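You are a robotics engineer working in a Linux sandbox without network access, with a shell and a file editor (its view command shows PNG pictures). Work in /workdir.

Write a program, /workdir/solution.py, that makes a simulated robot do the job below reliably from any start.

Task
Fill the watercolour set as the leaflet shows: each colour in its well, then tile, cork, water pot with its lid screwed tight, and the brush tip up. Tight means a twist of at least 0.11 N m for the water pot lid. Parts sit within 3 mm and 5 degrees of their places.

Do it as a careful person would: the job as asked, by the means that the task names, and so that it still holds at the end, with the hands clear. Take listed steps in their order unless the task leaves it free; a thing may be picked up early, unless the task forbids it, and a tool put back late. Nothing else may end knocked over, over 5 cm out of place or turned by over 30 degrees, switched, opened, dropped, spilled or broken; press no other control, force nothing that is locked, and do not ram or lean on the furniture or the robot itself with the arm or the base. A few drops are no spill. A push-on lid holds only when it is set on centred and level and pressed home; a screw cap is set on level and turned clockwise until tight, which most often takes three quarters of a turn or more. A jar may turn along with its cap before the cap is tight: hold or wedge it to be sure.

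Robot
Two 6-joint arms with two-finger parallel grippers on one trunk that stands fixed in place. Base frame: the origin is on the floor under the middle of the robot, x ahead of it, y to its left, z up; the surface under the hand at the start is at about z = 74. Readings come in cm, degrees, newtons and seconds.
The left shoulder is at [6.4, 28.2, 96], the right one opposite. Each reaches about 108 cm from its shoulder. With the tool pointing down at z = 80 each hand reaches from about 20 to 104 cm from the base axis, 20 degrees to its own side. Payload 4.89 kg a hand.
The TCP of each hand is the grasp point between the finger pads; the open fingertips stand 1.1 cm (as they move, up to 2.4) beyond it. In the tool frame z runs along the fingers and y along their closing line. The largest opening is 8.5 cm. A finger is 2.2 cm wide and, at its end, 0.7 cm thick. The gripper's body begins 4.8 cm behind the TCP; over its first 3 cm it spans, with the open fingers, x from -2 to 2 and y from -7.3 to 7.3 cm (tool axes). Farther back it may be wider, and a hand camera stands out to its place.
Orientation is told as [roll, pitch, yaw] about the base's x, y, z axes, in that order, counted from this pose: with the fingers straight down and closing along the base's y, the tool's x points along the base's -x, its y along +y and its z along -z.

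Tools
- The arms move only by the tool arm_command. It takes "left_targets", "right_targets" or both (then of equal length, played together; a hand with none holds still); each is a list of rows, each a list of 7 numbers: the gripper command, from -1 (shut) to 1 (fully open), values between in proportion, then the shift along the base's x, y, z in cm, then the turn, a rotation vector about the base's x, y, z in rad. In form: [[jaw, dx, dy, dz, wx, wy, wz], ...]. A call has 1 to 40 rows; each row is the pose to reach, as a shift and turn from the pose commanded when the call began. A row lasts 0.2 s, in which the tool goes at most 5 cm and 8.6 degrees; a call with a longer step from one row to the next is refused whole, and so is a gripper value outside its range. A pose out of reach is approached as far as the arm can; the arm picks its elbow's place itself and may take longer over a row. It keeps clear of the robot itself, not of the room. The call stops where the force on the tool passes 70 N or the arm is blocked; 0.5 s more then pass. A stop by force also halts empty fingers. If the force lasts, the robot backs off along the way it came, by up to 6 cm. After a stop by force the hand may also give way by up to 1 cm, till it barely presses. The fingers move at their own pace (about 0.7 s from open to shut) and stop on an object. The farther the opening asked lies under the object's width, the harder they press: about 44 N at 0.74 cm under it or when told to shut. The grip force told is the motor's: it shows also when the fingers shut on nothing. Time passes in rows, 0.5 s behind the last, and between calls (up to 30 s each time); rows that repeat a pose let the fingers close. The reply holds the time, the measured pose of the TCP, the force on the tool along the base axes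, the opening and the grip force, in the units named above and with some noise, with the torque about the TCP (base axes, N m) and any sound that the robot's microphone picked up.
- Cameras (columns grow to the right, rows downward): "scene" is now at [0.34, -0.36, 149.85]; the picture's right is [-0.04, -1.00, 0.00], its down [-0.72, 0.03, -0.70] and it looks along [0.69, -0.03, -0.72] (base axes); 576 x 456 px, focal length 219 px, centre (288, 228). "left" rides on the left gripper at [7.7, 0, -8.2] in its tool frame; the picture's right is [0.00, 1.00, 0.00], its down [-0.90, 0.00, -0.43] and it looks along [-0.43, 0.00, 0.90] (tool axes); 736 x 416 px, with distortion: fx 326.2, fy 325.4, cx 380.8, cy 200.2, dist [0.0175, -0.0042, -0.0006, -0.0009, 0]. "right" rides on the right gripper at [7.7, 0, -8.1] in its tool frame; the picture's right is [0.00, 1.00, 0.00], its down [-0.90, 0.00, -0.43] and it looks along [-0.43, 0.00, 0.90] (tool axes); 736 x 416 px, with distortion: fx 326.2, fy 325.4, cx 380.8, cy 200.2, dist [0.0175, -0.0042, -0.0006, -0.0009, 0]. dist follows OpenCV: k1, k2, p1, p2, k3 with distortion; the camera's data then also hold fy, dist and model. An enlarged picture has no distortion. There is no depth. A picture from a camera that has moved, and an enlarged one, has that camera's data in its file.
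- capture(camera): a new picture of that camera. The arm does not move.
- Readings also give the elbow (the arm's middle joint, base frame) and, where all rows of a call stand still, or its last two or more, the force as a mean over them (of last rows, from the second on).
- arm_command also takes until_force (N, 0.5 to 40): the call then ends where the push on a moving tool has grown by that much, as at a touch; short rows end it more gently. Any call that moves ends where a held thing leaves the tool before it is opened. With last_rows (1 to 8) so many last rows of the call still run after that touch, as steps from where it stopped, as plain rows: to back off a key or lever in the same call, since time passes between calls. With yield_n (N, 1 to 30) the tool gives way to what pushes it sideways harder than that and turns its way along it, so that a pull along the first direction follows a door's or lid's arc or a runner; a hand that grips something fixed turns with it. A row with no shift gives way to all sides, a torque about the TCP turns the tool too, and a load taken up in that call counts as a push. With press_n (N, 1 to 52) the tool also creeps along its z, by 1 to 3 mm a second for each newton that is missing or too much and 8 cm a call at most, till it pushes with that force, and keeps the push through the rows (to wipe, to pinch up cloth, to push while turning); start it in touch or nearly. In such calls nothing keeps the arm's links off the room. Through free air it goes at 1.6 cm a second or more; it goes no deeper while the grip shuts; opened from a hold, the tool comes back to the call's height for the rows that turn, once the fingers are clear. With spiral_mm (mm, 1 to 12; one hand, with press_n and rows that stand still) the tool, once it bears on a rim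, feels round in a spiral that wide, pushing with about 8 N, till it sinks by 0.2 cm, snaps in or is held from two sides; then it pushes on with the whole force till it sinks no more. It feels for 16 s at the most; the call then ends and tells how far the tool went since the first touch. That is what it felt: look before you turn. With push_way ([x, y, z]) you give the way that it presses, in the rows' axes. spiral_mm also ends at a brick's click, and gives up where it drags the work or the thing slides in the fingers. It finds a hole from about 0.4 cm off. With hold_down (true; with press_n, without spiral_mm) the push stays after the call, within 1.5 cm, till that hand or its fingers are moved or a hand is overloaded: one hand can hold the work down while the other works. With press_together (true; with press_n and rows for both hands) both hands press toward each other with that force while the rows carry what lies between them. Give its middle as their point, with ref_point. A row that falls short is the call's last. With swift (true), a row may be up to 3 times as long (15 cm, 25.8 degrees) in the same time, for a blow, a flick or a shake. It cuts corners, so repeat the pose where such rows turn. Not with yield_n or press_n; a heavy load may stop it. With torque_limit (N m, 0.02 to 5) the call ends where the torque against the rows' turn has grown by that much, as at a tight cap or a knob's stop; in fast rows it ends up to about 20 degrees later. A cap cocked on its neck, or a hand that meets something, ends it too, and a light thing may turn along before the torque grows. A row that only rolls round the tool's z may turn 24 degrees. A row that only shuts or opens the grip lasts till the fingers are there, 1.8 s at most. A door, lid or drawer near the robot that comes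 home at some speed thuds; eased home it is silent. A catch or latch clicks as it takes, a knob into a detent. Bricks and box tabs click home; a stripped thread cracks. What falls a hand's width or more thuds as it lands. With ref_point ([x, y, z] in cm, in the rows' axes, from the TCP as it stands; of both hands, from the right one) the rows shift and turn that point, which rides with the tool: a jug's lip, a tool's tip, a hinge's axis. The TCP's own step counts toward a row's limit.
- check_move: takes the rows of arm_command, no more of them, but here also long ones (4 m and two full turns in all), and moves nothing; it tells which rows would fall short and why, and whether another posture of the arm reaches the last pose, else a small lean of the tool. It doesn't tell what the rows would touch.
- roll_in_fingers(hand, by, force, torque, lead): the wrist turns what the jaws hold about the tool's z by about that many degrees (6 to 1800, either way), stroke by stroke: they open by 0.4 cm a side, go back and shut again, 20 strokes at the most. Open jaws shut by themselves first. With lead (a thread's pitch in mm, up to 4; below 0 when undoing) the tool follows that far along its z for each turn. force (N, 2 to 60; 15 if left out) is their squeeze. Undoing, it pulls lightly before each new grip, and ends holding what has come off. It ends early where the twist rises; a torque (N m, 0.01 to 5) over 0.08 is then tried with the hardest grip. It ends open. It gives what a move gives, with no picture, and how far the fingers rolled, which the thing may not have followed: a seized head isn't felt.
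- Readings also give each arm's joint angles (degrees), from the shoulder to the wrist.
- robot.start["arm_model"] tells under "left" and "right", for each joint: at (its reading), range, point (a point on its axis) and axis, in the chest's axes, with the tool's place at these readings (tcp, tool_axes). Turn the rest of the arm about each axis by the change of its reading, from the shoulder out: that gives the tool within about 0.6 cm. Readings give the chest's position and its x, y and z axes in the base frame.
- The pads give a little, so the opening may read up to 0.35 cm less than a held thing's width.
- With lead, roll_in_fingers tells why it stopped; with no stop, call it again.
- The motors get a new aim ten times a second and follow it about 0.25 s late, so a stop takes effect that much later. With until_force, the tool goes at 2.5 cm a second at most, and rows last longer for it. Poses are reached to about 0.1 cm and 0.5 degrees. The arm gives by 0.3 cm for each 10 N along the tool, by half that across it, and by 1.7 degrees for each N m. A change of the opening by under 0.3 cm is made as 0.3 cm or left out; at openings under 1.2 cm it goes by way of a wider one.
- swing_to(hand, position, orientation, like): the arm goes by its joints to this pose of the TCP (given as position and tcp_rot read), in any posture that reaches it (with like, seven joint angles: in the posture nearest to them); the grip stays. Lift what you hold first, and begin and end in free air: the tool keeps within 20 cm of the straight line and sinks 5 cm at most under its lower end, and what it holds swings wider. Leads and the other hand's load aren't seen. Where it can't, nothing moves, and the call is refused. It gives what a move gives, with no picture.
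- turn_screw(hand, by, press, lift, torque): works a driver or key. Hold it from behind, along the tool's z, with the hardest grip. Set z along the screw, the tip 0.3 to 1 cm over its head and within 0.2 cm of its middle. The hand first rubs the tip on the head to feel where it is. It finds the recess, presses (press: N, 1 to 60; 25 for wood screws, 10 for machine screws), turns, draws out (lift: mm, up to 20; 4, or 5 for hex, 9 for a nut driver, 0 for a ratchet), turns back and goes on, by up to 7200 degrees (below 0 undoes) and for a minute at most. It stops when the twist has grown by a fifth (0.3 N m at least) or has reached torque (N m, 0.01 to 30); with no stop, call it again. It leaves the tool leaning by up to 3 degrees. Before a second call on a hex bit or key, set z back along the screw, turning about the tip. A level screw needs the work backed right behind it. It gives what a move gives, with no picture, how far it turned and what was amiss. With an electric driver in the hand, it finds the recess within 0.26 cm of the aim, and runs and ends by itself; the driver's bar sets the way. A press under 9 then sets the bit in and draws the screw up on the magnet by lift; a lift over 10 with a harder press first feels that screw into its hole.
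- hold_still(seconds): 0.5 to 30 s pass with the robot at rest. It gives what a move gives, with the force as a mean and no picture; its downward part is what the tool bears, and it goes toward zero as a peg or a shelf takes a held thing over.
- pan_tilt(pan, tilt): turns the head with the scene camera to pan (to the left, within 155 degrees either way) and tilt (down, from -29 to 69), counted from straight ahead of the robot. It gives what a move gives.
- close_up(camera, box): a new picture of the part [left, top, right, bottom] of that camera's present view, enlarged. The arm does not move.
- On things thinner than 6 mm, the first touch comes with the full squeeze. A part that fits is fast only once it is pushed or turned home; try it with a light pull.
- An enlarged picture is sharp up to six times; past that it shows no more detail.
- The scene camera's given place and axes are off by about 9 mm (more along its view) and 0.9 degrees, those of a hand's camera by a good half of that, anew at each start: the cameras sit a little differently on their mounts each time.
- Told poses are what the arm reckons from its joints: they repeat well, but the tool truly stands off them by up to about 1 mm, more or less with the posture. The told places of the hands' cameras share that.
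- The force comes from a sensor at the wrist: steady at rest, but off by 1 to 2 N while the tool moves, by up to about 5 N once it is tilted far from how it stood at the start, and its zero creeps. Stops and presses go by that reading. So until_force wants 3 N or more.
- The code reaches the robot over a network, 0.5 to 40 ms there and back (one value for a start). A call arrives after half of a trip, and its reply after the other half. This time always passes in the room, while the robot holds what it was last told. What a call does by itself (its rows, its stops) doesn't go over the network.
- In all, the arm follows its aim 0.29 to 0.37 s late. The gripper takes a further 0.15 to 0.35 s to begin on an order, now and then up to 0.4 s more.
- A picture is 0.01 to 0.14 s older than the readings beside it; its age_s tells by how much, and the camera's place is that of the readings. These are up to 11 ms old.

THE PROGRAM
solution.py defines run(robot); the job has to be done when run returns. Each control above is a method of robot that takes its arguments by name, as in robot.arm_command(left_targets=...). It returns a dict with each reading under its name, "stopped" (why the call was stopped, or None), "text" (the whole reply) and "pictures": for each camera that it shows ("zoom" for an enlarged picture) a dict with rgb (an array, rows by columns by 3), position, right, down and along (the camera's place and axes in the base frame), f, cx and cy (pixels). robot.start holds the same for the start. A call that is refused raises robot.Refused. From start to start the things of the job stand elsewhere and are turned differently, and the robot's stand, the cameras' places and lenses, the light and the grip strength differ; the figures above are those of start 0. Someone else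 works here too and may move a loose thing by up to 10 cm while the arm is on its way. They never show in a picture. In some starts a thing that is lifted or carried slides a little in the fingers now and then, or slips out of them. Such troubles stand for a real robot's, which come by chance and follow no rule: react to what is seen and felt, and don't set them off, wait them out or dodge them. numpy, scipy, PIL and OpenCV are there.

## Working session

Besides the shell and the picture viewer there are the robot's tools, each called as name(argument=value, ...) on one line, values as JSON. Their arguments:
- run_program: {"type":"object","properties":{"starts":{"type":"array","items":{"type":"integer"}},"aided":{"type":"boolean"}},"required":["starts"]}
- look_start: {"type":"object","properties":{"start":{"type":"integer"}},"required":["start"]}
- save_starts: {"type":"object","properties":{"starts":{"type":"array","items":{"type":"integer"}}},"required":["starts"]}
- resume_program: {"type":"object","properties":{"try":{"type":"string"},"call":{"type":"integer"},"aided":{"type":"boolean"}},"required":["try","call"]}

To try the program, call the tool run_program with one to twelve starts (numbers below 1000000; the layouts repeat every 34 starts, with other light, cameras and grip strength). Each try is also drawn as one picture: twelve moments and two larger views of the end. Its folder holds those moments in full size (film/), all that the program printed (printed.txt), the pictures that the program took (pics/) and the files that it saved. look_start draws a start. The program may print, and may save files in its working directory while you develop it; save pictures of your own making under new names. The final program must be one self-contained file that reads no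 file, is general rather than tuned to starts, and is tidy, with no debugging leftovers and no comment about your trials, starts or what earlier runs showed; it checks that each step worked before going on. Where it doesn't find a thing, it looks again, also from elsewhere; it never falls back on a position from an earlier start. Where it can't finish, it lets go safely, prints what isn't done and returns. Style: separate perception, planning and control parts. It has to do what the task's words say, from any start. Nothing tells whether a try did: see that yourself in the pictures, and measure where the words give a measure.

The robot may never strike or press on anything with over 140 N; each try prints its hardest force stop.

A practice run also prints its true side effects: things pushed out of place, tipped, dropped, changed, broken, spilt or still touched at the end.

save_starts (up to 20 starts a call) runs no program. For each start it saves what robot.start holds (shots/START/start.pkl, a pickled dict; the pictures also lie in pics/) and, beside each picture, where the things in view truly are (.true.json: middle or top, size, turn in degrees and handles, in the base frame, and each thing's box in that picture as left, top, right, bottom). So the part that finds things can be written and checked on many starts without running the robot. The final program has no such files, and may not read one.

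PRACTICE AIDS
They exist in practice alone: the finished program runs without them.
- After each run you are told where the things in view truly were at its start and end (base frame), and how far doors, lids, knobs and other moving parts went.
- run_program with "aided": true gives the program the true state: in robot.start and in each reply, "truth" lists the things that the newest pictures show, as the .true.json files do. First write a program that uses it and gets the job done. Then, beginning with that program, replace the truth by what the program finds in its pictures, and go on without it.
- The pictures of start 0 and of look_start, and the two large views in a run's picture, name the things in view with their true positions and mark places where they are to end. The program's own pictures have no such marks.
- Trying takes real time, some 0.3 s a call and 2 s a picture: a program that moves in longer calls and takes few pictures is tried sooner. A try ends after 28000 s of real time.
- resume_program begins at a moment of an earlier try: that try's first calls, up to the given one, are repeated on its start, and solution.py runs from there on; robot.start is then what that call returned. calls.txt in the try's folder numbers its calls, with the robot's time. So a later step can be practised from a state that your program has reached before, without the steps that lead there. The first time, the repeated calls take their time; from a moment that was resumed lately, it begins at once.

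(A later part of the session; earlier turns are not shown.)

```bash
cd /workdir && cat src/a_head.py src/b_geometry.py src/c_shapes.py
```

```text
"""Fills the watercolour set as its leaflet shows.

Perception fits edge models of the parts to pictures: the head camera finds them, the hand cameras
measure them. Planning picks an arm and a grip for each part, with a stop on the table where a part has to be
turned over or handed to the other arm. Control carries the part to its well, lines it up by sight, lowers it
by touch and checks that it sits.
"""

import functools
import itertools

import cv2
import numpy as np
from scipy.optimize import least_squares, linear_sum_assignment
from scipy.spatial.transform import Rotation

# --------------------------------------------------------------------------------------
# The job. The holder's frame has x toward its back row and y to the left; lengths are in cm.
# --------------------------------------------------------------------------------------

PAN_ROWS = {6.4: ("yellow", "orange", "red", "pink", "purple", "blue"),
            0.8: ("teal", "green", "brown", "beige", "grey", "black")}
PLACES = {colour: (x, 11.0 - 4.4 * column) for x, row in PAN_ROWS.items() for column, colour in enumerate(row)}
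PLACES.update(tile=(-5.6, 8.2), cork=(-5.6, -0.2), pot=(-5.6, -6.6), brush=(-5.6, -12.2))
STEPS = ("red", "orange", "yellow", "blue", "purple", "pink", "brown", "green", "teal", "black", "grey", "beige",
         "tile", "cork", "pot", "lid", "brush")

# Each paint as it shows beside the white of its pan.
PAINTS = {"yellow": (0.96, 0.80, 0.17), "orange": (0.92, 0.50, 0.20), "red": (0.71, 0.18, 0.20),
          "pink": (0.93, 0.51, 0.71), "purple": (0.40, 0.26, 0.61), "blue": (0.20, 0.33, 0.74),
          "teal": (0.17, 0.58, 0.62), "green": (0.28, 0.58, 0.22), "brown": (0.47, 0.29, 0.21),
          "beige": (0.86, 0.74, 0.56), "grey": (0.53, 0.54, 0.60), "black": (0.19, 0.19, 0.20)}

TABLE_HEIGHT = 74.0
BOARD_SIZE = (31.0, 80.0, 0.9)
HOLDER_SIZE = (19.0, 29.0, 2.2)
WELL_DEPTH = 0.7
HOLE_DEPTH = 1.7
LID_TWIST = 0.11
ATTEMPTS = 16

# --------------------------------------------------------------------------------------
# Geometry. Poses are 4 x 4 matrices; lengths are in cm.
# --------------------------------------------------------------------------------------

X, Y, Z = np.eye(3)
TOOL_DOWN = np.diag([-1.0, 1.0, -1.0])


def unit(vector):
    vector = np.asarray(vector, float)
    return vector / np.maximum(np.linalg.norm(vector, axis=-1, keepdims=True), 1e-12)


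def turn(axis, degrees):
    return Rotation.from_rotvec(unit(axis) * np.radians(degrees)).as_matrix()


def rotvec(rotation):
    return Rotation.from_matrix(rotation).as_rotvec()


def pose_of(position=(0, 0, 0), rotation=None):
    pose = np.eye(4)
    pose[:3, 3] = position
    if rotation is not None:
        pose[:3, :3] = rotation
    return pose


def inverse(pose):
    back = pose[:3, :3].T
    return pose_of(-back @ pose[:3, 3], back)


def carry(pose, points):
    """Points of the pose's frame, expressed in the frame around it."""
    return np.asarray(points, float) @ pose[:3, :3].T + pose[:3, 3]


def shifted(pose, shift):
    return pose_of(pose[:3, 3] + shift, pose[:3, :3])


def nudged(pose, step):
    """The pose after a shift (step[:3]) and a turn about its own origin (step[3:])."""
    return pose_of(pose[:3, 3] + step[:3], Rotation.from_rotvec(step[3:]).as_matrix() @ pose[:3, :3])


def step_between(start, end):
    """The step that nudges the pose `start` into the pose `end`."""
    return np.r_[end[:3, 3] - start[:3, 3], rotvec(end[:3, :3] @ start[:3, :3].T)]


def gap_between(start, end):
    """Distance (cm) and angle (degrees) between two poses."""
    step = step_between(start, end)
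    return np.linalg.norm(step[:3]), np.degrees(np.linalg.norm(step[3:]))


def angle_between(first, second):
    return np.degrees(np.arccos(np.clip(unit(first) @ unit(second), -1, 1)))


def align(source, target):
    """The smallest rotation that takes one direction into another."""
    axis = np.cross(source, target)
    if np.linalg.norm(axis) < 1e-9:
        axis = np.cross(source, X if abs(unit(source)[0]) < 0.9 else Y)
    return turn(axis, angle_between(source, target))


def heading(pose):
    return np.degrees(np.arctan2(pose[1, 0], pose[0, 0]))


def levelled(pose):
    return pose_of(pose[:3, 3], turn(Z, heading(pose)))


class Box:
    """A solid block: its pose and its half sizes."""

    def __init__(self, pose, half):
        self.pose, self.half = pose, np.asarray(half, float)

    @classmethod
    def between(cls, low, high):
        low, high = np.minimum(low, high), np.maximum(low, high)
        return cls(pose_of((low + high) / 2), (high - low) / 2)

    def moved(self, pose):
        return Box(pose @ self.pose, self.half)

    def grown(self, margin):
        return Box(self.pose, self.half + margin)

    def local(self, points):
        return (points - self.pose[:3, 3]) @ self.pose[:3, :3]

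    def corners(self):
        return carry(self.pose, np.array(list(itertools.product((-1, 1), repeat=3))) * self.half)

    def distance(self, points):
        """Signed distance of points from the surface."""
        excess = np.abs(self.local(points)) - self.half
        return np.linalg.norm(np.maximum(excess, 0), axis=-1) + np.minimum(excess.max(axis=-1), 0)

    def hides(self, eye, points):
        """Which of the points lie behind the block as seen from the eye."""
        start = self.local(eye)
        way = self.local(points) - start
        way[np.abs(way) < 1e-9] = 1e-9
        first, second = (-self.half - start) / way, (self.half - start) / way
        enter, leave = np.minimum(first, second).max(axis=1), np.maximum(first, second).min(axis=1)
        return (enter < leave) & (enter < 0.999) & (leave > 0)

# --------------------------------------------------------------------------------------
# Perception: shapes, and the edges that they show to a camera
# --------------------------------------------------------------------------------------

class Edges:
    """Points on edges, each with the edge's direction and, if known, the way to its brighter side."""

    def __init__(self, points, tangents, bright):
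        self.points, self.tangents, self.bright = points, tangents, bright

    @classmethod
    def line(cls, start, end, spacing, bright=(0, 0, 0), trim=0.12):
        start, end = np.asarray(start, float), np.asarray(end, float)
        length = np.linalg.norm(end - start)
        count = max(1, int(round((length - 2 * trim) / spacing)))
        along = trim + (np.arange(count) + 0.5) / count * (length - 2 * trim)
        way = (end - start) / length
        return cls(start + along[:, None] * way, np.tile(way, (count, 1)), np.tile(bright, (count, 1)).astype(float))

    @classmethod
    def rectangle(cls, centre, size, spacing, outside=0, trim=0.12):
        """A level rectangle; `outside` is 1 if it is brighter outside and -1 if inside."""
        sides = []
        for axis, sign in itertools.product((0, 1), (-1, 1)):
            out, way = np.eye(3)[axis] * sign, np.eye(3)[1 - axis] * size[1 - axis] / 2
            middle = centre + out * size[axis] / 2
            sides.append(cls.line(middle - way, middle + way, spacing, out * outside, trim))
        return cls.join(sides)

    @classmethod
    def circle(cls, centre, radius, spacing, outside=0):
        angles = np.linspace(0, 2 * np.pi, max(12, int(2 * np.pi * radius / spacing)), endpoint=False)
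        out = np.column_stack([np.cos(angles), np.sin(angles), 0 * angles])
        return cls(centre + radius * out, np.cross(Z, out), out * outside)

    @classmethod
    def join(cls, many):
        many = [cls(*np.zeros((3, 0, 3)))] + list(many)
        return cls(*(np.vstack([getattr(edges, name) for edges in many]) for name in ("points", "tangents", "bright")))

    def only(self, keep):
        return Edges(self.points[keep], self.tangents[keep], self.bright[keep])

    def moved(self, pose):
        rotation = pose[:3, :3].T
        return Edges(carry(pose, self.points), self.tangents @ rotation, self.bright @ rotation)

    def past(self, eye, boxes):
        """The edges that none of the boxes hides."""
        keep = np.ones(len(self.points), bool)
        for box in boxes:
            keep &= ~box.hides(eye, self.points)
        return self.only(keep)


class Face:
    """A flat patch of a shape that shows in one even colour: its frame (z outward) and its size."""

    def __init__(self, centre, normal, first_axis, size, oval=False):
        self.frame = pose_of(centre, np.column_stack([first_axis, np.cross(normal, first_axis), normal]))
        self.size, self.oval = np.array(size, float), oval

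    def spots(self):
        """Points well inside the patch."""
        grid = np.array(list(itertools.product((-0.3, -0.15, 0, 0.15, 0.3), repeat=2))) * self.size
        return carry(self.frame, np.column_stack([grid, np.zeros(len(grid))]))


def bevelled(corner, normals, bevel, eye):
    """The shift from the sharp edge between two faces to the line that shows when that edge is bevelled."""
    facing = normals @ (eye - corner)
    if facing.min() > 0:
        return -bevel * normals.mean(axis=0)
    return -bevel * normals[facing.argmax() if facing.sum() > 0 else facing.argmin()]


class Block:
    """A box-shaped part with its origin in the middle of its bevelled foot."""

    folds = 2

    def __init__(self, size, bevel, bright_top=False):
        self.size = np.array(size, float)
        self.body = Box(pose_of(Z * size[2] / 2), self.size / 2)
        self.boxes = [self.body]
        self.height = size[2]
        middle = Z * size[2] / 2
        self.faces = [Face(2 * middle, Z, X, size[:2]), Face(middle + X * size[0] / 2, X, Y, size[1:]),
                      Face(middle + Y * size[1] / 2, Y, X, size[::2])]
        self.lines = []
        for first, second in ((0, 1), (0, 2), (1, 2)):
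            way = np.eye(3)[3 - first - second] * self.body.half
            for signs in itertools.product((-1, 1), repeat=2):
                normals = np.eye(3)[[first, second]] * np.array(signs)[:, None]
                centre = middle + normals.sum(axis=0) * self.body.half
                bright = -normals[0] * (bright_top and normals[1, 2] > 0)
                line = Edges.line(centre - way, centre + way, 0.3, bright)
                self.lines.append((centre, normals, bevel if normals[1, 2] < 0 else 0.02, line))

    def edges(self, eye):
        steep = unit(eye - Z * self.size[2])[2] > 0.6
        return Edges.join(
            Edges(line.points + bevelled(centre, normals, bevel, eye), line.tangents, steep * line.bright)
            for centre, normals, bevel, line in self.lines if (normals @ unit(eye - centre)).max() > 0.1)


class Pan(Block):
    """A white box with a slightly raised cake of paint."""

    def __init__(self, size, bevel, cake):
        super().__init__(size, bevel, bright_top=True)
        self.height = size[2] + cake[2]
        self.cake = Box(pose_of(Z * (size[2] + cake[2] / 2)), np.array(cake) / 2)
        self.boxes = [Box(pose_of(Z * self.height / 2), (size[0] / 2, size[1] / 2, self.height / 2))]
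        self.faces = [Face(Z * self.height, Z, X, cake[:2]), Face(0 * Z, -Z, X, size[:2])] + self.faces[1:]
        self.rim = Edges.rectangle(Z * size[2], (self.size[:2] + cake[:2]) / 2, 0.2, outside=1, trim=0.35)
        self.cake_sides = []
        for axis, sign in itertools.product((0, 1), (-1, 1)):
            out, way = np.eye(3)[axis] * sign, np.eye(3)[1 - axis] * cake[1 - axis] / 2
            foot = out * cake[axis] / 2 + Z * size[2]
            self.cake_sides.append((out, foot, Edges.line(foot - way, foot + way, 0.25, trim=0.2)))

    def edges(self, eye):
        shown = [super().edges(eye).past(eye, [self.cake])]
        rise = Z * (self.height - self.size[2])
        for out, foot, line in self.cake_sides if eye[2] > self.height else ():
            sight = unit(eye - foot)
            outward = out - sight * (sight @ out)
            lift = rise + bevelled(foot + rise, np.array([out, Z]), 0.05, eye) if sight @ out < 0 else 0
            shown.append(Edges(line.points + lift, line.tangents, line.bright + outward))
        return Edges.join(shown)


class Round:
    """A part turned about its z axis. `profile` lists (z, radius); `seams` are the entries where its shade changes."""

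    folds = 24

    def __init__(self, profile, seams):
        self.profile, self.seams = np.array(profile, float), seams
        self.height, width = self.profile[-1, 0], 2 * self.profile[:, 1].max()
        self.size = np.array([width, width, self.height])
        self.body = Box(pose_of(Z * self.height / 2), self.size / 2)
        self.rings = [Edges.circle(Z * z, radius, min(0.25, radius / 4)) for z, radius in self.profile]
        self.boxes = [Box(pose_of(Z * (z0 + z1) / 2, turn(Z, angle)), (0.97 * radius, 0.42 * radius, (z1 - z0) / 2))
                      for (z0, r0), (z1, r1) in zip(self.profile, self.profile[1:])
                      for radius in [max(r0, r1)] for angle in (0, 45, 90, 135)]
        self.faces = [Face(Z * self.height, Z, X, (width, width), oval=True)]
        rises = np.diff(self.profile, axis=0)
        self.normals = np.vstack([(0, -1), unit(rises * (1, -1)), (0, 1)])

    def edges(self, eye):
        shown = []
        for index, ring in enumerate(self.rings):
            sight = unit(eye - ring.points)
            outward = (sight * np.cross(ring.tangents, Z)).sum(axis=1)
            below, above = self.normals[index:index + 2] @ np.array([outward, sight[:, 2]])
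            shown.append(ring.only((np.maximum(below, above) > 0.12) & ((below * above < 0) | (index in self.seams))))
        azimuth, away = np.arctan2(eye[1], eye[0]), np.hypot(eye[0], eye[1])
        for (z0, r0), (z1, r1) in zip(self.profile, self.profile[1:]):
            cosine = (r0 + (r1 - r0) * (eye[2] - z0) / (z1 - z0)) / max(away, 1e-6)
            if abs(cosine) < 0.8:
                for angle in azimuth + np.array([-1, 1]) * np.arccos(cosine):
                    out = np.array([np.cos(angle), np.sin(angle), 0.0])
                    shown.append(Edges.line(r0 * out + z0 * Z, r1 * out + z1 * Z, 0.25))
        return Edges.join(shown)


class Pot(Block):
    """A square block with a round, open neck."""

    folds = 4

    def __init__(self, size, bevel, height, neck_radius, mouth_radius):
        super().__init__(size, bevel)
        self.neck = Round([(size[2], neck_radius), (height, neck_radius)], seams=[1])
        self.mouth = Edges.circle(Z * height, mouth_radius, 0.25, outside=1)
        self.boxes = [self.body] + self.neck.boxes
        self.height = height
        self.faces = [self.faces[1], Face(Z * height, Z, X, (2 * mouth_radius,) * 2, oval=True)]

    def edges(self, eye):
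        body = super().edges(eye).past(eye, self.neck.boxes)
        neck = self.neck.edges(eye)
        neck = neck.only(neck.points[:, 2] > self.size[2] + 0.05).past(eye, [self.body.grown(-0.05)])
        return Edges.join([body, neck] + ([self.mouth] if unit(eye - Z * self.height)[2] > 0.2 else []))


class Slab:
    """A flat thing with its origin in the middle of its top, marks on it, and parts that ride on it."""

    def __init__(self, size, marks=(), riders=()):
        self.size = size
        self.body = Box(pose_of(-Z * size[2] / 2), np.array(size) / 2)
        self.marks, self.riders = list(marks), list(riders)
        self.own = Edges.join([Edges.rectangle(np.zeros(3), size, 0.7)] + self.marks)

    def bearing(self, riders):
        return Slab(self.size, self.marks, riders)

    def edges(self, eye):
        covers = [[box.moved(pose) for box in shape.boxes] for shape, pose in self.riders]
        shown = [self.own.past(eye, [box.grown(0.25) for boxes in covers for box in boxes])]
        for shape, pose in self.riders:
            edges = shape.edges(carry(inverse(pose), eye)).moved(pose)
            shown.append(edges.only(edges.points[:, 2] > 0.5))
        return Edges.join(shown)


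PAN = Pan((4.0, 2.6, 1.4), 0.1, cake=(3.72, 2.32, 0.14))
TILE = Block((5.0, 8.6, 1.6), 0.1)
CORK = Block((5.0, 3.6, 2.2), 0.18)
POT = Pot((4.6, 4.6, 3.0), 0.14, height=4.1, neck_radius=1.8, mouth_radius=1.54)
LID = Round([(0.05, 2.14), (1.38, 2.14)], seams=[0, 1])
BRUSH = Round([(0, 0.48), (0.15, 0.635), (6.96, 0.635), (7.65, 0.49), (9.45, 0.4), (10.17, 0.45), (11.75, 0.06)],
              seams=[0, 3, 4])
KINDS = (PAN, TILE, CORK, POT, LID, BRUSH)
SHAPES = {**dict.fromkeys(PAINTS, PAN), "tile": TILE, "cork": CORK, "pot": POT, "lid": LID, "brush": BRUSH}

BOARD = Slab(BOARD_SIZE)
HOLDER = Slab(HOLDER_SIZE,
              [Edges.circle(np.r_[place, 0], 0.69, 0.15, outside=1) if name == "brush" else
               Edges.rectangle(np.r_[place, 0], SHAPES[name].size[:2] + 0.16, 0.4, outside=1)
               for name, place in PLACES.items()])


def likenesses(shape, pose):
    """All poses in which the shape looks and fits the same."""
    return [pose @ pose_of(rotation=turn(Z, 360 * fold / shape.folds)) for fold in range(shape.folds)]


def nearest_likeness(shape, pose, other):
    """The likeness of a pose that is turned least from another pose."""
    if isinstance(shape, Round):
        return pose_of(pose[:3, 3], align(other[:3, 2], pose[:3, 2]) @ other[:3, :3])
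    return min(likenesses(shape, pose), key=lambda like: gap_between(like, other)[1])


def middle_of(shape, pose):
    return carry(pose, shape.body.pose[:3, 3])


def sag_of(shape, rotation):
    """How far a shape's lowest point lies under its middle."""
    if isinstance(shape, Round):
        return abs(rotation[2, 2]) * shape.body.half[2] + np.hypot(*rotation[2, :2]) * shape.body.half[0]
    return np.abs(rotation[2]) @ shape.body.half
```

```bash
cd /workdir && python3 dev/sus.py 017 | cut -c1-200 | head -70; grep -h "twist" runs/017_start*/notes.txt | tail -12 | cut -c1-160
```

```text
== 017_start41
239: colours [[8 beige] [8 black]]
255: colours [[8 beige] [8 black]]
271: colours [[8 beige] [8 black]]
286: colours [[8 beige] [8 black]]
318: held twist 0.16
325: colours [[8 beige] [8 black]]
344: PRINT The set is filled.
== 017_start43
86: colours [[3 blue] [8 purple]]
112: spiral {} [-1.70 0.40 6.40] [0.1 -0.0 2.0mm 0.2 -0.1 -0.1d]
173: in hand [0.81] [0.0 -0.5 3.3mm -0.1 1.4 -0.0d]
244: colours [[8 beige] [8 black]]
253: spiral {} [-2.90 0.80 8.00] [0.1 -0.4 1.9mm -0.1 -0.4 0.0d]
260: colours [[8 beige] [8 black]]
276: colours [[8 beige] [8 black]]
291: colours [[8 beige] [8 black]]
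301: spiral {} [-0.20 -1.10 8.60] [0.6 0.3 4.3mm 0.2 -0.3 -0.3d]
324: held twist 0.20
331: colours [[8 beige] [8 black]]
338: in hand [0.84] [-1.6 -0.5 3.1mm -0.0 -0.1 -0.1d]
338: holder [0.67] [0.1 0.8 -0.2mm -0.1 -0.1 0.1d]
340: holder [0.65] [0.2 -0.2 -0.0mm -0.1 -0.1 -0.0d]
344: holder [0.69] [-0.1 -0.0 0.1mm -0.1 -0.1 -0.0d]
352: PRINT The set is filled.
== 017_start47
131: inspect pan(69.93,-1.17,75.75 h-50 t2) [1.00 0.49] pan(69.84,-1.12,75.71 h-50 t0)
221: inspect pan(88.04,-54.41,75.72 h-60 t3) [0.99 0.50] pan(88.15,-54.38,75.71 h117 t1)
237: colours [[8 beige] [8 black]]
253: colours [[8 beige] [8 black]]
270: colours [[8 beige] [8 black]]
284: colours [[8 beige] [8 black]]
291: in hand [0.83] [0.1 0.5 10.3mm 0.3 1.3 -0.1d]
301: colours [[8 beige] [8 black]]
332: held twist 0.17
339: colours [[8 beige] [8 black]]
360: PRINT The set is filled.
321: twist 0.12 [-2.60 -1.00 12.60] <74.0,-28.4,82.0 h78 z[-0.0, -0.01, -1.0]>
322: twist 0.13 [-2.20 -1.00 10.90] <74.0,-28.4,82.0 h77 z[-0.0, -0.01, -1.0]>
323: twist 0.13 [-2.50 -0.90 12.00] <74.0,-28.4,82.0 h76 z[-0.0, -0.01, -1.0]>
324: twist 0.12 [-2.80 -0.70 12.50] <74.0,-28.4,82.0 h75 z[-0.0, -0.01, -1.0]>
325: twist 0.12 [-2.60 -0.80 12.50] <74.0,-28.4,82.0 h74 z[-0.0, -0.01, -1.0]>
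326: twist 0.13 [-2.50 -1.00 12.90] <74.0,-28.4,82.0 h73 z[-0.0, -0.01, -1.0]>
327: twist 0.14 [-2.50 -0.90 10.90] <74.0,-28.4,82.0 h72 z[-0.0, -0.01, -1.0]>
328: twist 0.15 [-2.10 -0.90 10.60] <74.0,-28.4,82.0 h71 z[-0.0, -0.01, -1.0]>
329: twist 0.17 [-2.50 -0.80 12.30] <74.0,-28.4,82.0 h70 z[-0.0, -0.01, -1.0]>
330: twist 0.19 [-3.00 -0.70 12.70] <74.0,-28.4,82.0 h69 z[-0.0, -0.01, -1.0]>
331: twist 0.18 [-2.70 -0.70 10.80] <74.0,-28.4,82.0 h68 z[-0.0, -0.01, -1.0]>
332: held twist 0.17
```

```bash
cd /workdir && cat src/d1_fit.py src/d2_detect.py
```

```text
# --------------------------------------------------------------------------------------
# Perception: pictures, and fitting a shape's pose to the edges in them
# --------------------------------------------------------------------------------------

class View:
    """A picture with its camera. `mount` corrects the camera's told pose; `screens` hide what is behind them."""

    def __init__(self, picture, camera, mount, screens=()):
        self.camera, self.screens = camera, list(screens)
        self.focal, self.centre = picture["f"], np.array([picture["cx"], picture["cy"]], float)
        image = np.ascontiguousarray(picture["rgb"])
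        if "dist" in picture:
            def matrix(fy):
                return np.array([[self.focal, 0, self.centre[0]], [0, fy, self.centre[1]], [0, 0, 1]])
            image = cv2.undistort(image, matrix(picture["fy"]), np.array(picture["dist"], float), None, matrix(self.focal))
        self.centre -= 0.5
        self.image = image.astype(np.float32) / 255
        self.size = np.array(image.shape[1::-1])
        self.told = told_pose(picture)
        self.pose = self.told @ mount
        self.blurs = {}

    @property
    def eye(self):
        return self.pose[:3, 3]

    def local(self, points):
        return (np.asarray(points, float) - self.eye) @ self.pose[:3, :3]

    def project(self, points):
        local = self.local(points)
        return self.focal * local[..., :2] / np.maximum(local[..., 2:], 1e-3) + self.centre

    def rays(self, pixels):
        flat = (np.asarray(pixels, float) - self.centre) / self.focal
        return unit(np.concatenate([flat, np.ones_like(flat[..., :1])], axis=-1) @ self.pose[:3, :3].T)

    def at_height(self, pixels, height):
        rays = self.rays(pixels)
        return self.eye + rays * (height - self.eye[2]) / np.minimum(rays[..., 2:], -1e-3)

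    def scale(self, point):
        """Pixels per cm at a point."""
        return self.focal / max(self.local(point)[2], 1e-3)

    def inside(self, points, margin=3):
        pixels = self.project(points)
        return np.all((pixels >= margin) & (pixels <= self.size - 1 - margin), axis=-1)

    def blurred(self, sigma):
        if sigma not in self.blurs:
            self.blurs[sigma] = cv2.GaussianBlur(self.image, (0, 0), sigma)
        return self.blurs[sigma]

    def sample(self, pixels, sigma=0.6):
        flat = np.asarray(pixels, np.float32).reshape(len(pixels), -1, 2)
        values = cv2.remap(self.blurred(sigma), flat, None, cv2.INTER_LINEAR, borderMode=cv2.BORDER_REPLICATE)
        return values.reshape(np.shape(pixels)[:-1] + (3,))

    def edges_of(self, shape, pose, screens=()):
        """The edges of a shape at a pose that this picture can show."""
        edges = shape.edges(carry(inverse(pose), self.eye)).moved(pose)
        return edges.only(self.inside(edges.points)).past(self.eye, self.screens + list(screens))


def told_pose(picture):
    axes = np.column_stack([picture["right"], picture["down"], picture["along"]])
    return pose_of(picture["position"], Rotation.from_matrix(axes).as_matrix())


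class Matches:
    """For each edge point, the likeliest edge of the picture within `reach` pixels across it."""

    def __init__(self, view, edges, reach):
        self.view, self.points = view, edges.points
        pixels = view.project(edges.points)
        along = view.project(edges.points + 0.1 * edges.tangents) - pixels
        self.normals = unit(along[:, ::-1] * (1, -1))
        polarity = np.sign(((view.project(edges.points + 0.1 * edges.bright) - pixels) * self.normals).sum(axis=1))
        stride = 1 if reach < 8 else 2 if reach < 20 else 4
        count = int(np.ceil(reach / stride)) + 2
        offsets = np.arange(-count, count + 1) * stride
        taps = np.linspace(-1, 1, 5)[:, None, None] * along
        grid = pixels[:, None, None] + offsets[:, None, None] * self.normals[:, None, None] + taps.swapaxes(0, 1)[:, None]
        profile = view.sample(grid, 0.6 * stride).mean(axis=2)
        slope = profile[:, 2:] - profile[:, :-2]
        strength = np.linalg.norm(slope, axis=2)
        strength *= slope.sum(axis=2) * polarity[:, None] > -0.4 * strength
        before, peak, after = strength[:, :-2], strength[:, 1:-1], strength[:, 2:]
        contrast = peak / (0.15 + profile[:, 2:-2].mean(axis=2))
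        offsets = offsets[2:-2] + stride * np.clip(0.5 * (after - before) / np.maximum(2 * peak - before - after, 1e-9), -1, 1)
        merit = contrast / (contrast + 0.12) * np.exp(-(offsets / reach) ** 2) * (peak >= before) * (peak > after)
        best = np.arange(len(pixels)), merit.argmax(axis=1)
        self.offsets = offsets[best]
        self.weights = np.clip((contrast[best] - 0.02) / 0.08, 0, 1) * (merit[best] > 0)
        self.targets = (pixels * self.normals).sum(axis=1) + self.offsets

    def linearised(self, points, origin):
        """Pixel errors of the (moved) points, and how they change with a step of the pose."""
        view = self.view
        local = view.local(points)
        errors = self.targets - (view.project(points) * self.normals).sum(axis=1)
        slant = -(self.normals * local[:, :2]).sum(axis=1) / local[:, 2]
        gradient = (np.column_stack([self.normals, slant]) * view.focal / local[:, 2:]) @ view.pose[:3, :3].T
        return errors, np.hstack([gradient, np.cross(points - origin, gradient)])


class Fit:
    """A fitted pose, the share of the shape's edges that the pictures bear out, and how sure the pose is."""

    def __init__(self, pose, support=0.0, information=None, supports=()):
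        self.pose, self.support, self.information, self.supports = pose, support, information, list(supports)


def leeway(shift, tilt, spin=None, rise=None, frame=np.eye(3)):
    """Information matrix of a prior belief in a pose, from its spreads (cm, degrees) along a frame's axes."""
    spreads = np.r_[shift, shift, shift if rise is None else rise, np.radians([tilt, tilt, tilt if spin is None else spin])]
    both = np.kron(np.eye(2), frame)
    return both @ np.diag(spreads ** -2.0) @ both.T


def fit_pose(shape, guess, views, reach=0.5, prior=leeway(2.0, 30.0), screens=()):
    """Refines a pose that is within about `reach` cm, so that the shape's edges lie on those in the views."""
    pose, information = guess, prior
    for stage in (1.0, 0.7, 0.45, 0.25, 0.12, 0.0):
        matches = []
        for view in views:
            edges = view.edges_of(shape, pose, screens)
            if len(edges.points) >= 8:
                pixels = max(2.0, stage * reach * view.scale(edges.points.mean(axis=0)))
                matches.append((Matches(view, edges, pixels), pixels))
        if not matches:
            return Fit(guess)
        back = inverse(pose)
        for tolerance in (0.7, 0.4, 0.3):
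            information, pull = prior.copy(), prior @ step_between(pose, guess)
            for match, pixels in matches:
                errors, jacobian = match.linearised(carry(pose @ back, match.points), pose[:3, 3])
                weights = match.weights / (1 + (errors / (tolerance * pixels)) ** 2) ** 2 / (0.5 * pixels) ** 2
                information += jacobian.T @ (jacobian * weights[:, None])
                pull += jacobian.T @ (weights * errors)
            pose = nudged(pose, np.linalg.solve(information, pull))
    found = [edge_support(view, shape, pose, screens) for view in views]
    supports = [share for share, count in found if count >= 8]
    return Fit(pose, float(np.mean(supports)) if supports else 0.0, information, supports)


def fit_in_hand(shape, tool, in_hand, pads, view, screens):
    """The pose of a held part. It is taken to sit as before, unless it has plainly slid or pitched between the pads."""
    pivot = tool @ pose_of(pads)

    def fitted(x, z, pitch, reach, spreads):
        guess = pivot @ pose_of((x, 0, z), turn(Y, pitch)) @ inverse(pivot) @ tool @ in_hand
        change = np.kron(np.eye(2), tool[:3, :3].T)
        change[:3, 3:] = tool[:3, :3].T @ np.cross(np.eye(3), (pivot - guess)[:3, 3]).T
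        change /= np.r_[spreads[0], 0.06, spreads[1], np.radians([0.5, spreads[2], 0.5])][:, None]
        return fit_pose(shape, guess, [view], reach, change.T @ change, screens)

    steady = fitted(0, 0, 0, 0.13, (0.1, 0.03, 0.4))
    if steady.support > 0.85:
        return steady
    slides = [(0, 0)] + [turn(Z, angle + 120 * length)[:2, 0] * length for length in (0.25, 0.5) for angle in range(0, 360, 60)]
    others = [(0.0, fitted(x, z, 0, 0.2, (0.25, 0.25, 4.0))) for x, z in slides]
    if max(steady.support, *(fit.support for _, fit in others)) < 0.62:
        others += [(0.1, fitted(x, z, pitch, 0.35, (0.4, 0.4, 8.0)))
                   for x, z, pitch in itertools.product((0, -0.7, 0.7), (0, 0.7), (0, -12, 12, -25, 25))]
    outline = view.edges_of(shape, steady.pose, screens).points

    def merit(option):
        penalty, fit = option
        motion = nearest_likeness(shape, fit.pose, steady.pose) @ inverse(steady.pose)
        pixels = np.abs(view.project(carry(motion, outline)) - view.project(outline)).max(initial=0)
        return fit.support - penalty - (0.12 if pixels > 4 else 0.25)

    best = max(others, key=merit)
    return best[1] if merit(best) > steady.support else steady


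def follow_slab(slab, pose, view, screens):
    """The pose of a slab that stands where it stood, or has been pushed by some millimetres."""
    prior = leeway(0.3, 0.15, spin=1.0, rise=0.05)
    best = fit_pose(slab, pose, [view], 0.3, prior, screens)
    if best.support < 0.75:
        pushes = [turn(Z, angle + 75 * length) @ X * length for length in (0.35, 0.75) for angle in range(0, 360, 60)]
        pushed = max((fit_pose(slab, shifted(pose, push), [view], 0.3, prior, screens) for push in pushes),
                     key=lambda fit: fit.support)
        if pushed.support > best.support + 0.05:
            best = fit_pose(slab, pushed.pose, [view], 0.2, prior, screens)
    return best


def edge_support(view, shape, pose, screens=()):
    """The share of a shape's edge points that lie on an edge of the picture, and their number."""
    edges = view.edges_of(shape, pose, screens)
    if len(edges.points) == 0:
        return 0.0, 0
    tolerance = max(1.0, 0.04 * view.scale(edges.points.mean(axis=0)))
    match = Matches(view, edges, 1.5 * tolerance)
    return float(np.mean(match.weights * (np.abs(match.offsets) < tolerance))), len(edges.points)

# --------------------------------------------------------------------------------------
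# Perception: finding things with no guess, naming the paints, calibrating the cameras
# --------------------------------------------------------------------------------------

def plan_view(view, centre, half, resolution):
    """The picture laid onto the level plane through `centre`; rows run along x and columns along y."""
    xs, ys = (centre[axis] + np.arange(-half[axis], half[axis], 1 / resolution) for axis in (0, 1))
    points = np.stack([*np.meshgrid(xs, ys, indexing="ij"), np.full((len(xs), len(ys)), centre[2])], axis=-1)
    return view.sample(view.project(points)), view.inside(points), points


def find_slab(view, slab, centre, half, headings):
    """The best level pose of a slab whose middle is within `half` of `centre`, by a sweep over places and headings."""
    radius = np.ceil(np.hypot(*slab.size[:2]) / 2) + 4
    image, seen, points = plan_view(view, centre, np.add(half, radius), 5)
    rows, columns = (cv2.Sobel(image, -1, *order) / 8 for order in ((0, 1), (1, 0)))
    energy = (rows ** 2 + columns ** 2).sum(axis=2) + (0.03 * (0.15 + image.mean(axis=2))) ** 2
    field = np.dstack([(rows ** 2 - columns ** 2).sum(axis=2), 2 * (rows * columns).sum(axis=2)]) * (seen / energy)[..., None]
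    field = np.ascontiguousarray(cv2.GaussianBlur(field.astype(np.float32), (0, 0), 1.5)[::2, ::2])
    side, peaks = int(5 * radius), []
    for angle in headings:
        pose = pose_of(centre, turn(Z, angle))
        edges = slab.edges(carry(inverse(pose), view.eye)).moved(pose)
        flat = view.eye + (edges.points - view.eye) * ((centre[2] - view.eye[2]) / (edges.points[:, 2:] - view.eye[2]))
        cells = np.clip(np.round((flat - centre + radius)[:, :2] * 2.5).astype(int), 0, side - 1)
        east, north = edges.tangents[:, 0], edges.tangents[:, 1]
        template = np.zeros((side, side, 2), np.float32)
        np.add.at(template, tuple(cells.T), np.column_stack([north ** 2 - east ** 2, -2 * east * north]))
        _, score, _, (column, row) = cv2.minMaxLoc(cv2.matchTemplate(field, template, cv2.TM_CCORR))
        peaks.append((score, pose_of(points[2 * row, 2 * column] + (radius, radius, 0), pose[:3, :3])))
    peaks.sort(key=lambda peak: -peak[0])
    prior = leeway(1.5, 1.0, spin=4.0, rise=1.0)
    return max((fit_pose(slab, pose, [view], 0.7, prior) for _, pose in peaks[:5]), key=lambda fit: fit.support)


def parallelogram(outline):
    """Centre and side vectors of the parallelogram around an outline, and the share of it that the outline fills."""
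    moments = cv2.moments(outline)
    spread = np.array([[moments["mu20"], moments["mu11"]], [moments["mu11"], moments["mu02"]]]) / moments["m00"]
    stretch = np.linalg.cholesky(spread + 0.05 * np.eye(2))
    corners = cv2.boxPoints(cv2.minAreaRect((outline[:, 0] @ np.linalg.inv(stretch).T).astype(np.float32))) @ stretch.T
    sides = np.array([corners[1] - corners[0], corners[3] - corners[0]])
    return corners.mean(axis=0), sides, moments["m00"] / abs(np.linalg.det(sides))


def even_patches(view, ground):
    """Patches of even colour and of a part's size: (middle pixel, side vectors in pixels, fill, point near the ground)."""
    middle = view.at_height(view.size / 2, TABLE_HEIGHT)
    shrink = min(1.0, 18 / view.scale(middle))
    image = cv2.GaussianBlur(cv2.resize(view.image, None, fx=shrink, fy=shrink, interpolation=cv2.INTER_AREA), (0, 0), 0.7)
    slope = np.sqrt(sum((cv2.Sobel(image, -1, *order) ** 2).sum(axis=2) for order in ((0, 1), (1, 0)))) / 8
    slope /= 0.15 + image.mean(axis=2)
    patches = []
    for level in (0.08, 0.05, 0.03, 0.018, 0.011):
        even = cv2.morphologyEx((slope < level).astype(np.uint8), cv2.MORPH_OPEN, np.ones((3, 3), np.uint8))
        outlines, nesting = cv2.findContours(even, cv2.RETR_CCOMP, cv2.CHAIN_APPROX_SIMPLE)
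        for outline, links in zip(outlines, nesting[0] if outlines else ()):
            area = cv2.contourArea(outline)
            if links[3] >= 0 or not 50 < area < 40000 or area < 0.75 * cv2.contourArea(cv2.convexHull(outline)):
                continue
            centre, sides, fill = parallelogram(cv2.convexHull(outline))
            widths = abs(np.linalg.det(sides)) / np.linalg.norm(sides[::-1], axis=1)
            centre, sides = (centre + 0.5) / shrink - 0.5, sides * (1 + 3.2 / widths)[:, None] / shrink
            point = view.at_height(centre, TABLE_HEIGHT + 2.0)
            near = 1.5 / shrink
            known = any(np.abs(centre - other[0]).max() < near and
                        abs(abs(np.linalg.det(sides) / np.linalg.det(other[1])) - 1) < 0.15 for other in patches)
            floor = None if known else ground(point)
            if floor is not None:
                patches.append((centre, sides, fill, view.at_height(centre, floor + 1.4)))
    return patches


def standing_on_ground(view, shape, pose, ground):
    """The pose slid along the line of sight till the shape rests on the ground."""
    for _ in range(2):
        middle = middle_of(shape, pose)
        floor = ground(middle)
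        if floor is None:
            return None
        pose = shifted(pose, view.at_height(view.project(middle), floor + sag_of(shape, pose[:3, :3])) - middle)
    return pose


def poses_for_patch(view, shape, patch, ground):
    """Resting poses of a shape in which one of its faces would show as the patch."""
    centre, sides, fill, point = patch
    ray = view.rays(centre)
    rim = view.rays(centre + np.vstack([sides, -sides]) / 2)
    rim *= np.linalg.norm(point - view.eye) / (rim @ ray)[:, None]
    spans = rim[:2] - rim[2:]
    for face, order, sign in itertools.product(shape.faces, ((0, 1), (1, 0)), (1, -1)):
        if (fill > 0.9 or order[0]) if face.oval else fill < 0.8:
            continue
        flat = (spans[list(order)] / face.size[:, None]).T
        _, scales, ways = np.linalg.svd(flat)
        if not 0.82 < scales[0] < 1.16 or scales[1] < 0.25 * scales[0]:
            continue
        axes = flat / scales[0] + sign * np.sqrt(1 - (scales[1] / scales[0]) ** 2) * np.outer(ray, ways[1])
        axes[:, 1] *= -np.sign(np.cross(*axes.T) @ ray)
        frame = pose_of(point, np.column_stack([axes, np.cross(*axes.T)]))
        upright = abs(face.frame[2, 2]) > 0.5
        spins = (0, 22, 45, 68) if face.oval and shape is POT else (0,) if upright else (0, 180)
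        for spin in spins:
            pose = frame @ pose_of(rotation=turn(Z, spin)) @ inverse(face.frame)
            if pose[2, 2] > 0.79 or np.abs(pose[2, :2]).max() > 0.96 or (shape is PAN and pose[2, 2] < -0.9):
                pose = standing_on_ground(view, shape, pose, ground)
                if pose is not None:
                    yield pose


def poses_for_brush(view, ground):
    """Lying poses of the brush along long teal patches."""
    red, green, blue = view.blurred(1.0).transpose(2, 0, 1)
    teal = (np.minimum(green, blue) > 1.35 * red + 0.02) & (green > 0.7 * blue)
    teal = cv2.morphologyEx(teal.astype(np.uint8), cv2.MORPH_CLOSE, np.ones((5, 5), np.uint8))
    for outline in cv2.findContours(teal, cv2.RETR_EXTERNAL, cv2.CHAIN_APPROX_NONE)[0]:
        floor = ground(view.at_height(outline[:, 0].mean(axis=0), TABLE_HEIGHT + 2.0))
        if len(outline) < 30 or floor is None:
            continue
        points = view.at_height(outline[:, 0], floor + 1.0)
        centre = points.mean(axis=0)
        way = np.linalg.svd(points - centre, full_matrices=False)[2][0]
        along = (points - centre) @ way
        if 5.5 < np.ptp(along) < 10.5:
            for sign in (1, -1):
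                butt = centre + way * (along.max() + along.min()) / 2 - sign * way * BRUSH.profile[3, 0] / 2
                yield pose_of(butt, align(Z, sign * way))


def face_colour(view, face, pose):
    """The colour of a face, or None if the picture doesn't show it."""
    spots = carry(pose, face.spots())
    spots = Edges(spots, spots, spots).only(view.inside(spots)).past(view.eye, view.screens).points
    if len(spots) < 10 or unit(view.eye - spots[0]) @ (pose @ face.frame)[:3, 2] < 0.2:
        return None
    return np.median(view.sample(view.project(spots), 1.0), axis=0)


def brightness_around(view, shape, pose):
    """How bright the ground is around a part."""
    ring = Edges.circle(middle_of(shape, pose), 0.8 * shape.size.max(), 1.0).points
    return np.median(view.sample(view.project(ring), 1.0).mean(axis=1))


def colours_agree(view, shape, pose):
    """Whether the picture shows the shape's own colours at that pose."""
    if shape is BRUSH:
        return True
    for like in likenesses(shape, pose)[:4]:
        for face in shape.faces:
            colour = face_colour(view, face, like)
            if colour is None or (shape is PAN and face is shape.faces[0]):
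                continue
            red, green, blue = colour + 0.02
            side = (like @ face.frame)[2, 2] < 0.7
            if shape is LID:
                agrees = blue > 1.25 * red and blue > 1.15 * green
            elif shape is CORK:
                agrees = red > (1.6 if side else 1.9) * blue and red > 1.1 * green
            elif shape is POT:
                agrees = red < (1.3 if side else 1.12) * green and 0.6 * green < blue < 1.3 * green
            else:
                agrees = max(red, green, blue) < (1.9 if side else 1.35) * min(red, green, blue)
                agrees &= side or colour.mean() > 0.6 * brightness_around(view, shape, pose)
            if not agrees:
                return False
    return True


class Sighting:
    """A shape seen at a pose, and how well the picture bears that out."""

    def __init__(self, shape, fit):
        self.shape, self.pose, self.support = shape, fit.pose, fit.support
        self.middle = middle_of(shape, fit.pose)
        self.score = fit.support + 0.15 * (fit.pose[2, 2] > 0.75 or shape is BRUSH)


def overlap(first, second):
    """Whether two things (with shape and pose) would stand in one another."""
    return any(one.shape.body.moved(one.pose).distance(middle_of(other.shape, other.pose)) < 0.5
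               for one, other in ((first, second), (second, first)))


def shows_seated(view, pixel, box):
    """Whether a pixel looks at a box that stands in a well."""
    return box.hides(view.eye, view.at_height([pixel], box.pose[2, 3] - box.half[2] + WELL_DEPTH))[0]


def detect(view, shapes, ground, screens=(), seated=()):
    """The parts that a picture shows, apart from those whose boxes are given as seated.

    `ground` gives the height under a point, or None outside the workplace.
    """
    patches = [patch for patch in even_patches(view, ground) if not any(shows_seated(view, patch[0], box) for box in seated)]
    sightings = []
    for shape in shapes:
        guesses = poses_for_brush(view, ground) if shape is BRUSH else (
            pose for patch in patches for pose in poses_for_patch(view, shape, patch, ground))
        for guess in guesses:
            if not colours_agree(view, shape, guess) or rough_support(view, shape, guess) < 0.55:
                continue
            fit = fit_pose(shape, guess, [view], 0.35, leeway(0.7, 6.0, spin=10.0, rise=0.3), screens)
            whole = view.inside(shape.body.moved(fit.pose).corners(), margin=-10).all()
            resting = fit.pose[2, 2] > 0.82 or np.abs(fit.pose[2, :3]).max() > 0.93 or shape is BRUSH
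            if fit.support > 0.55 and whole and resting and colours_agree(view, shape, fit.pose):
                sightings.append(Sighting(shape, fit))
    kept = []
    for sighting in sorted(sightings, key=lambda sighting: -sighting.score):
        if not any(overlap(sighting, other) for other in kept):
            kept.append(sighting)
    return kept


def measure_part(shape, pose, views, ground, screens):
    """The fit that best explains several close views of a part that lies near a pose."""
    guesses = [pose]
    for view in views:
        guesses += [sighting.pose for sighting in detect(view, [shape], ground, screens)
                    if np.linalg.norm(sighting.middle - middle_of(shape, pose)) < 2.5]
    if shape is PAN and pose[2, 2] < 0.7:
        guesses += [guess @ pose_of(Z * PAN.size[2], turn(X, 180)) for guess in guesses]
    sightings = [Sighting(shape, fit_pose(shape, guess, views, 0.5, screens=screens)) for guess in guesses]
    sightings = [sighting for sighting in sightings if all(colours_agree(view, shape, sighting.pose) for view in views)]
    if not sightings:
        return Fit(pose)
    return fit_pose(shape, max(sightings, key=lambda sighting: sighting.score).pose, views, 0.15, screens=screens)


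def rough_support(view, shape, pose):
    """The share of a shape's edge points that have an edge of the picture somewhere near."""
    edges = view.edges_of(shape, pose)
    if len(edges.points) < 20:
        return 0.0
    return Matches(view, edges, max(2.0, 0.3 * view.scale(edges.points[0]))).weights.mean()


def paint_of(view, pose):
    """A pan's paint colour as a share of the white of the rim right beside it, or None if it doesn't show."""
    rim = PAN.rim.moved(pose)
    rim = rim.only(view.inside(rim.points)).past(view.eye, view.screens + [PAN.cake.moved(pose)])
    if len(rim.points) < 10 or unit(view.eye - pose[:3, 3]) @ pose[:3, 2] < 0.25:
        return None
    across = view.sample(view.project(rim.points[:, None] + np.linspace(-0.07, 0.07, 5)[:, None] * rim.bright[:, None]))
    whites = across[np.arange(len(across)), across.sum(axis=2).argmax(axis=1)]
    paints = view.sample(view.project(rim.points - 0.33 * rim.bright + 2 * PAN.cake.half[2] * pose[:3, 2]), 1.0)
    shares = paints / np.maximum(whites, 0.05)
    darker = np.argsort(shares.sum(axis=1))[len(shares) // 6:len(shares) // 2 + 1]
    return np.median(shares[darker], axis=0)


def paint_misfits(colour, gain_spread):
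    """For each paint, how badly it explains a colour, allowing for the light's strength and for glare."""
    gains = np.exp(np.linspace(-3, 3, 25) * gain_spread)[:, None, None, None]
    glares = np.linspace(0, 0.55, 12)[:, None, None]
    shown = gains * (np.array(list(PAINTS.values())) ** 2.2 + glares ** 2.2) ** (1 / 2.2)
    misfit = (((shown - colour) / 0.05) ** 2).sum(axis=-1)
    misfit += (np.log(gains[..., 0]) / gain_spread) ** 2 + (glares[..., 0] / 0.2) ** 2
    return misfit.min(axis=(0, 1))


def find_clutter(view, board):
    """Boxes around big coloured things that lie on the table beside the board, such as a cloth."""
    centre = board[:3, 3] * (1, 1, 0) + Z * (TABLE_HEIGHT + 1.0)
    image, seen, points = plan_view(view, centre, (18, 64), 2)
    table = carry(board, [(x, y, -BOARD_SIZE[2]) for x in range(-30, -17, 2) for y in range(-30, 31, 2)])
    image = image / np.median(view.sample(view.project(table), 2.4), axis=0)
    beside = np.abs(carry(inverse(board), points)[..., 1]) > BOARD_SIZE[1] / 2 + 1
    coloured = (image.max(axis=2) > 1.7 * image.min(axis=2) + 0.05) & seen & beside
    coloured = cv2.morphologyEx(coloured.astype(np.uint8), cv2.MORPH_OPEN, np.ones((9, 9), np.uint8))
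    boxes = []
    for outline in cv2.findContours(coloured, cv2.RETR_EXTERNAL, cv2.CHAIN_APPROX_SIMPLE)[0]:
        if cv2.contourArea(outline) > 250:
            border = points[outline[:, 0, 1], outline[:, 0, 0]]
            boxes.append(Box.between(border.min(axis=0) + (2, 2, -1), border.max(axis=0) + (-2, -2, 5)))
    return boxes


def calibrate(views, fits, guess):
    """The holder's pose and each camera's mount, from fits of the holder made with the cameras' told poses."""
    cameras = sorted({view.camera for view in views})
    weights = [np.linalg.cholesky(np.linalg.inv(np.linalg.inv(fit.information) + np.linalg.inv(leeway(0.04, 0.06)))).T
               for fit in fits]
    spreads = [np.repeat([0.9, 0.016] if camera == "scene" else [0.5, 0.009], 3) for camera in cameras]

    def unpack(values):
        mounts = {camera: nudged(np.eye(4), step) for camera, step in zip(cameras, values[4:].reshape(-1, 6))}
        return nudged(guess, np.r_[values[:3], 0, 0, values[3]]), mounts

    def errors(values):
        holder, mounts = unpack(values)
        seen = [weight @ step_between(fit.pose, view.told @ inverse(mounts[view.camera]) @ inverse(view.told) @ holder)
                for view, fit, weight in zip(views, fits, weights)]
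        height = holder[2, 3] - (TABLE_HEIGHT + BOARD_SIZE[2] + HOLDER_SIZE[2])
        return np.r_[np.concatenate(seen), values[4:] / np.concatenate(spreads), height / 0.04]

    return unpack(least_squares(errors, np.zeros(4 + 6 * len(cameras)), loss="soft_l1", f_scale=2.0, x_scale="jac").x)
```

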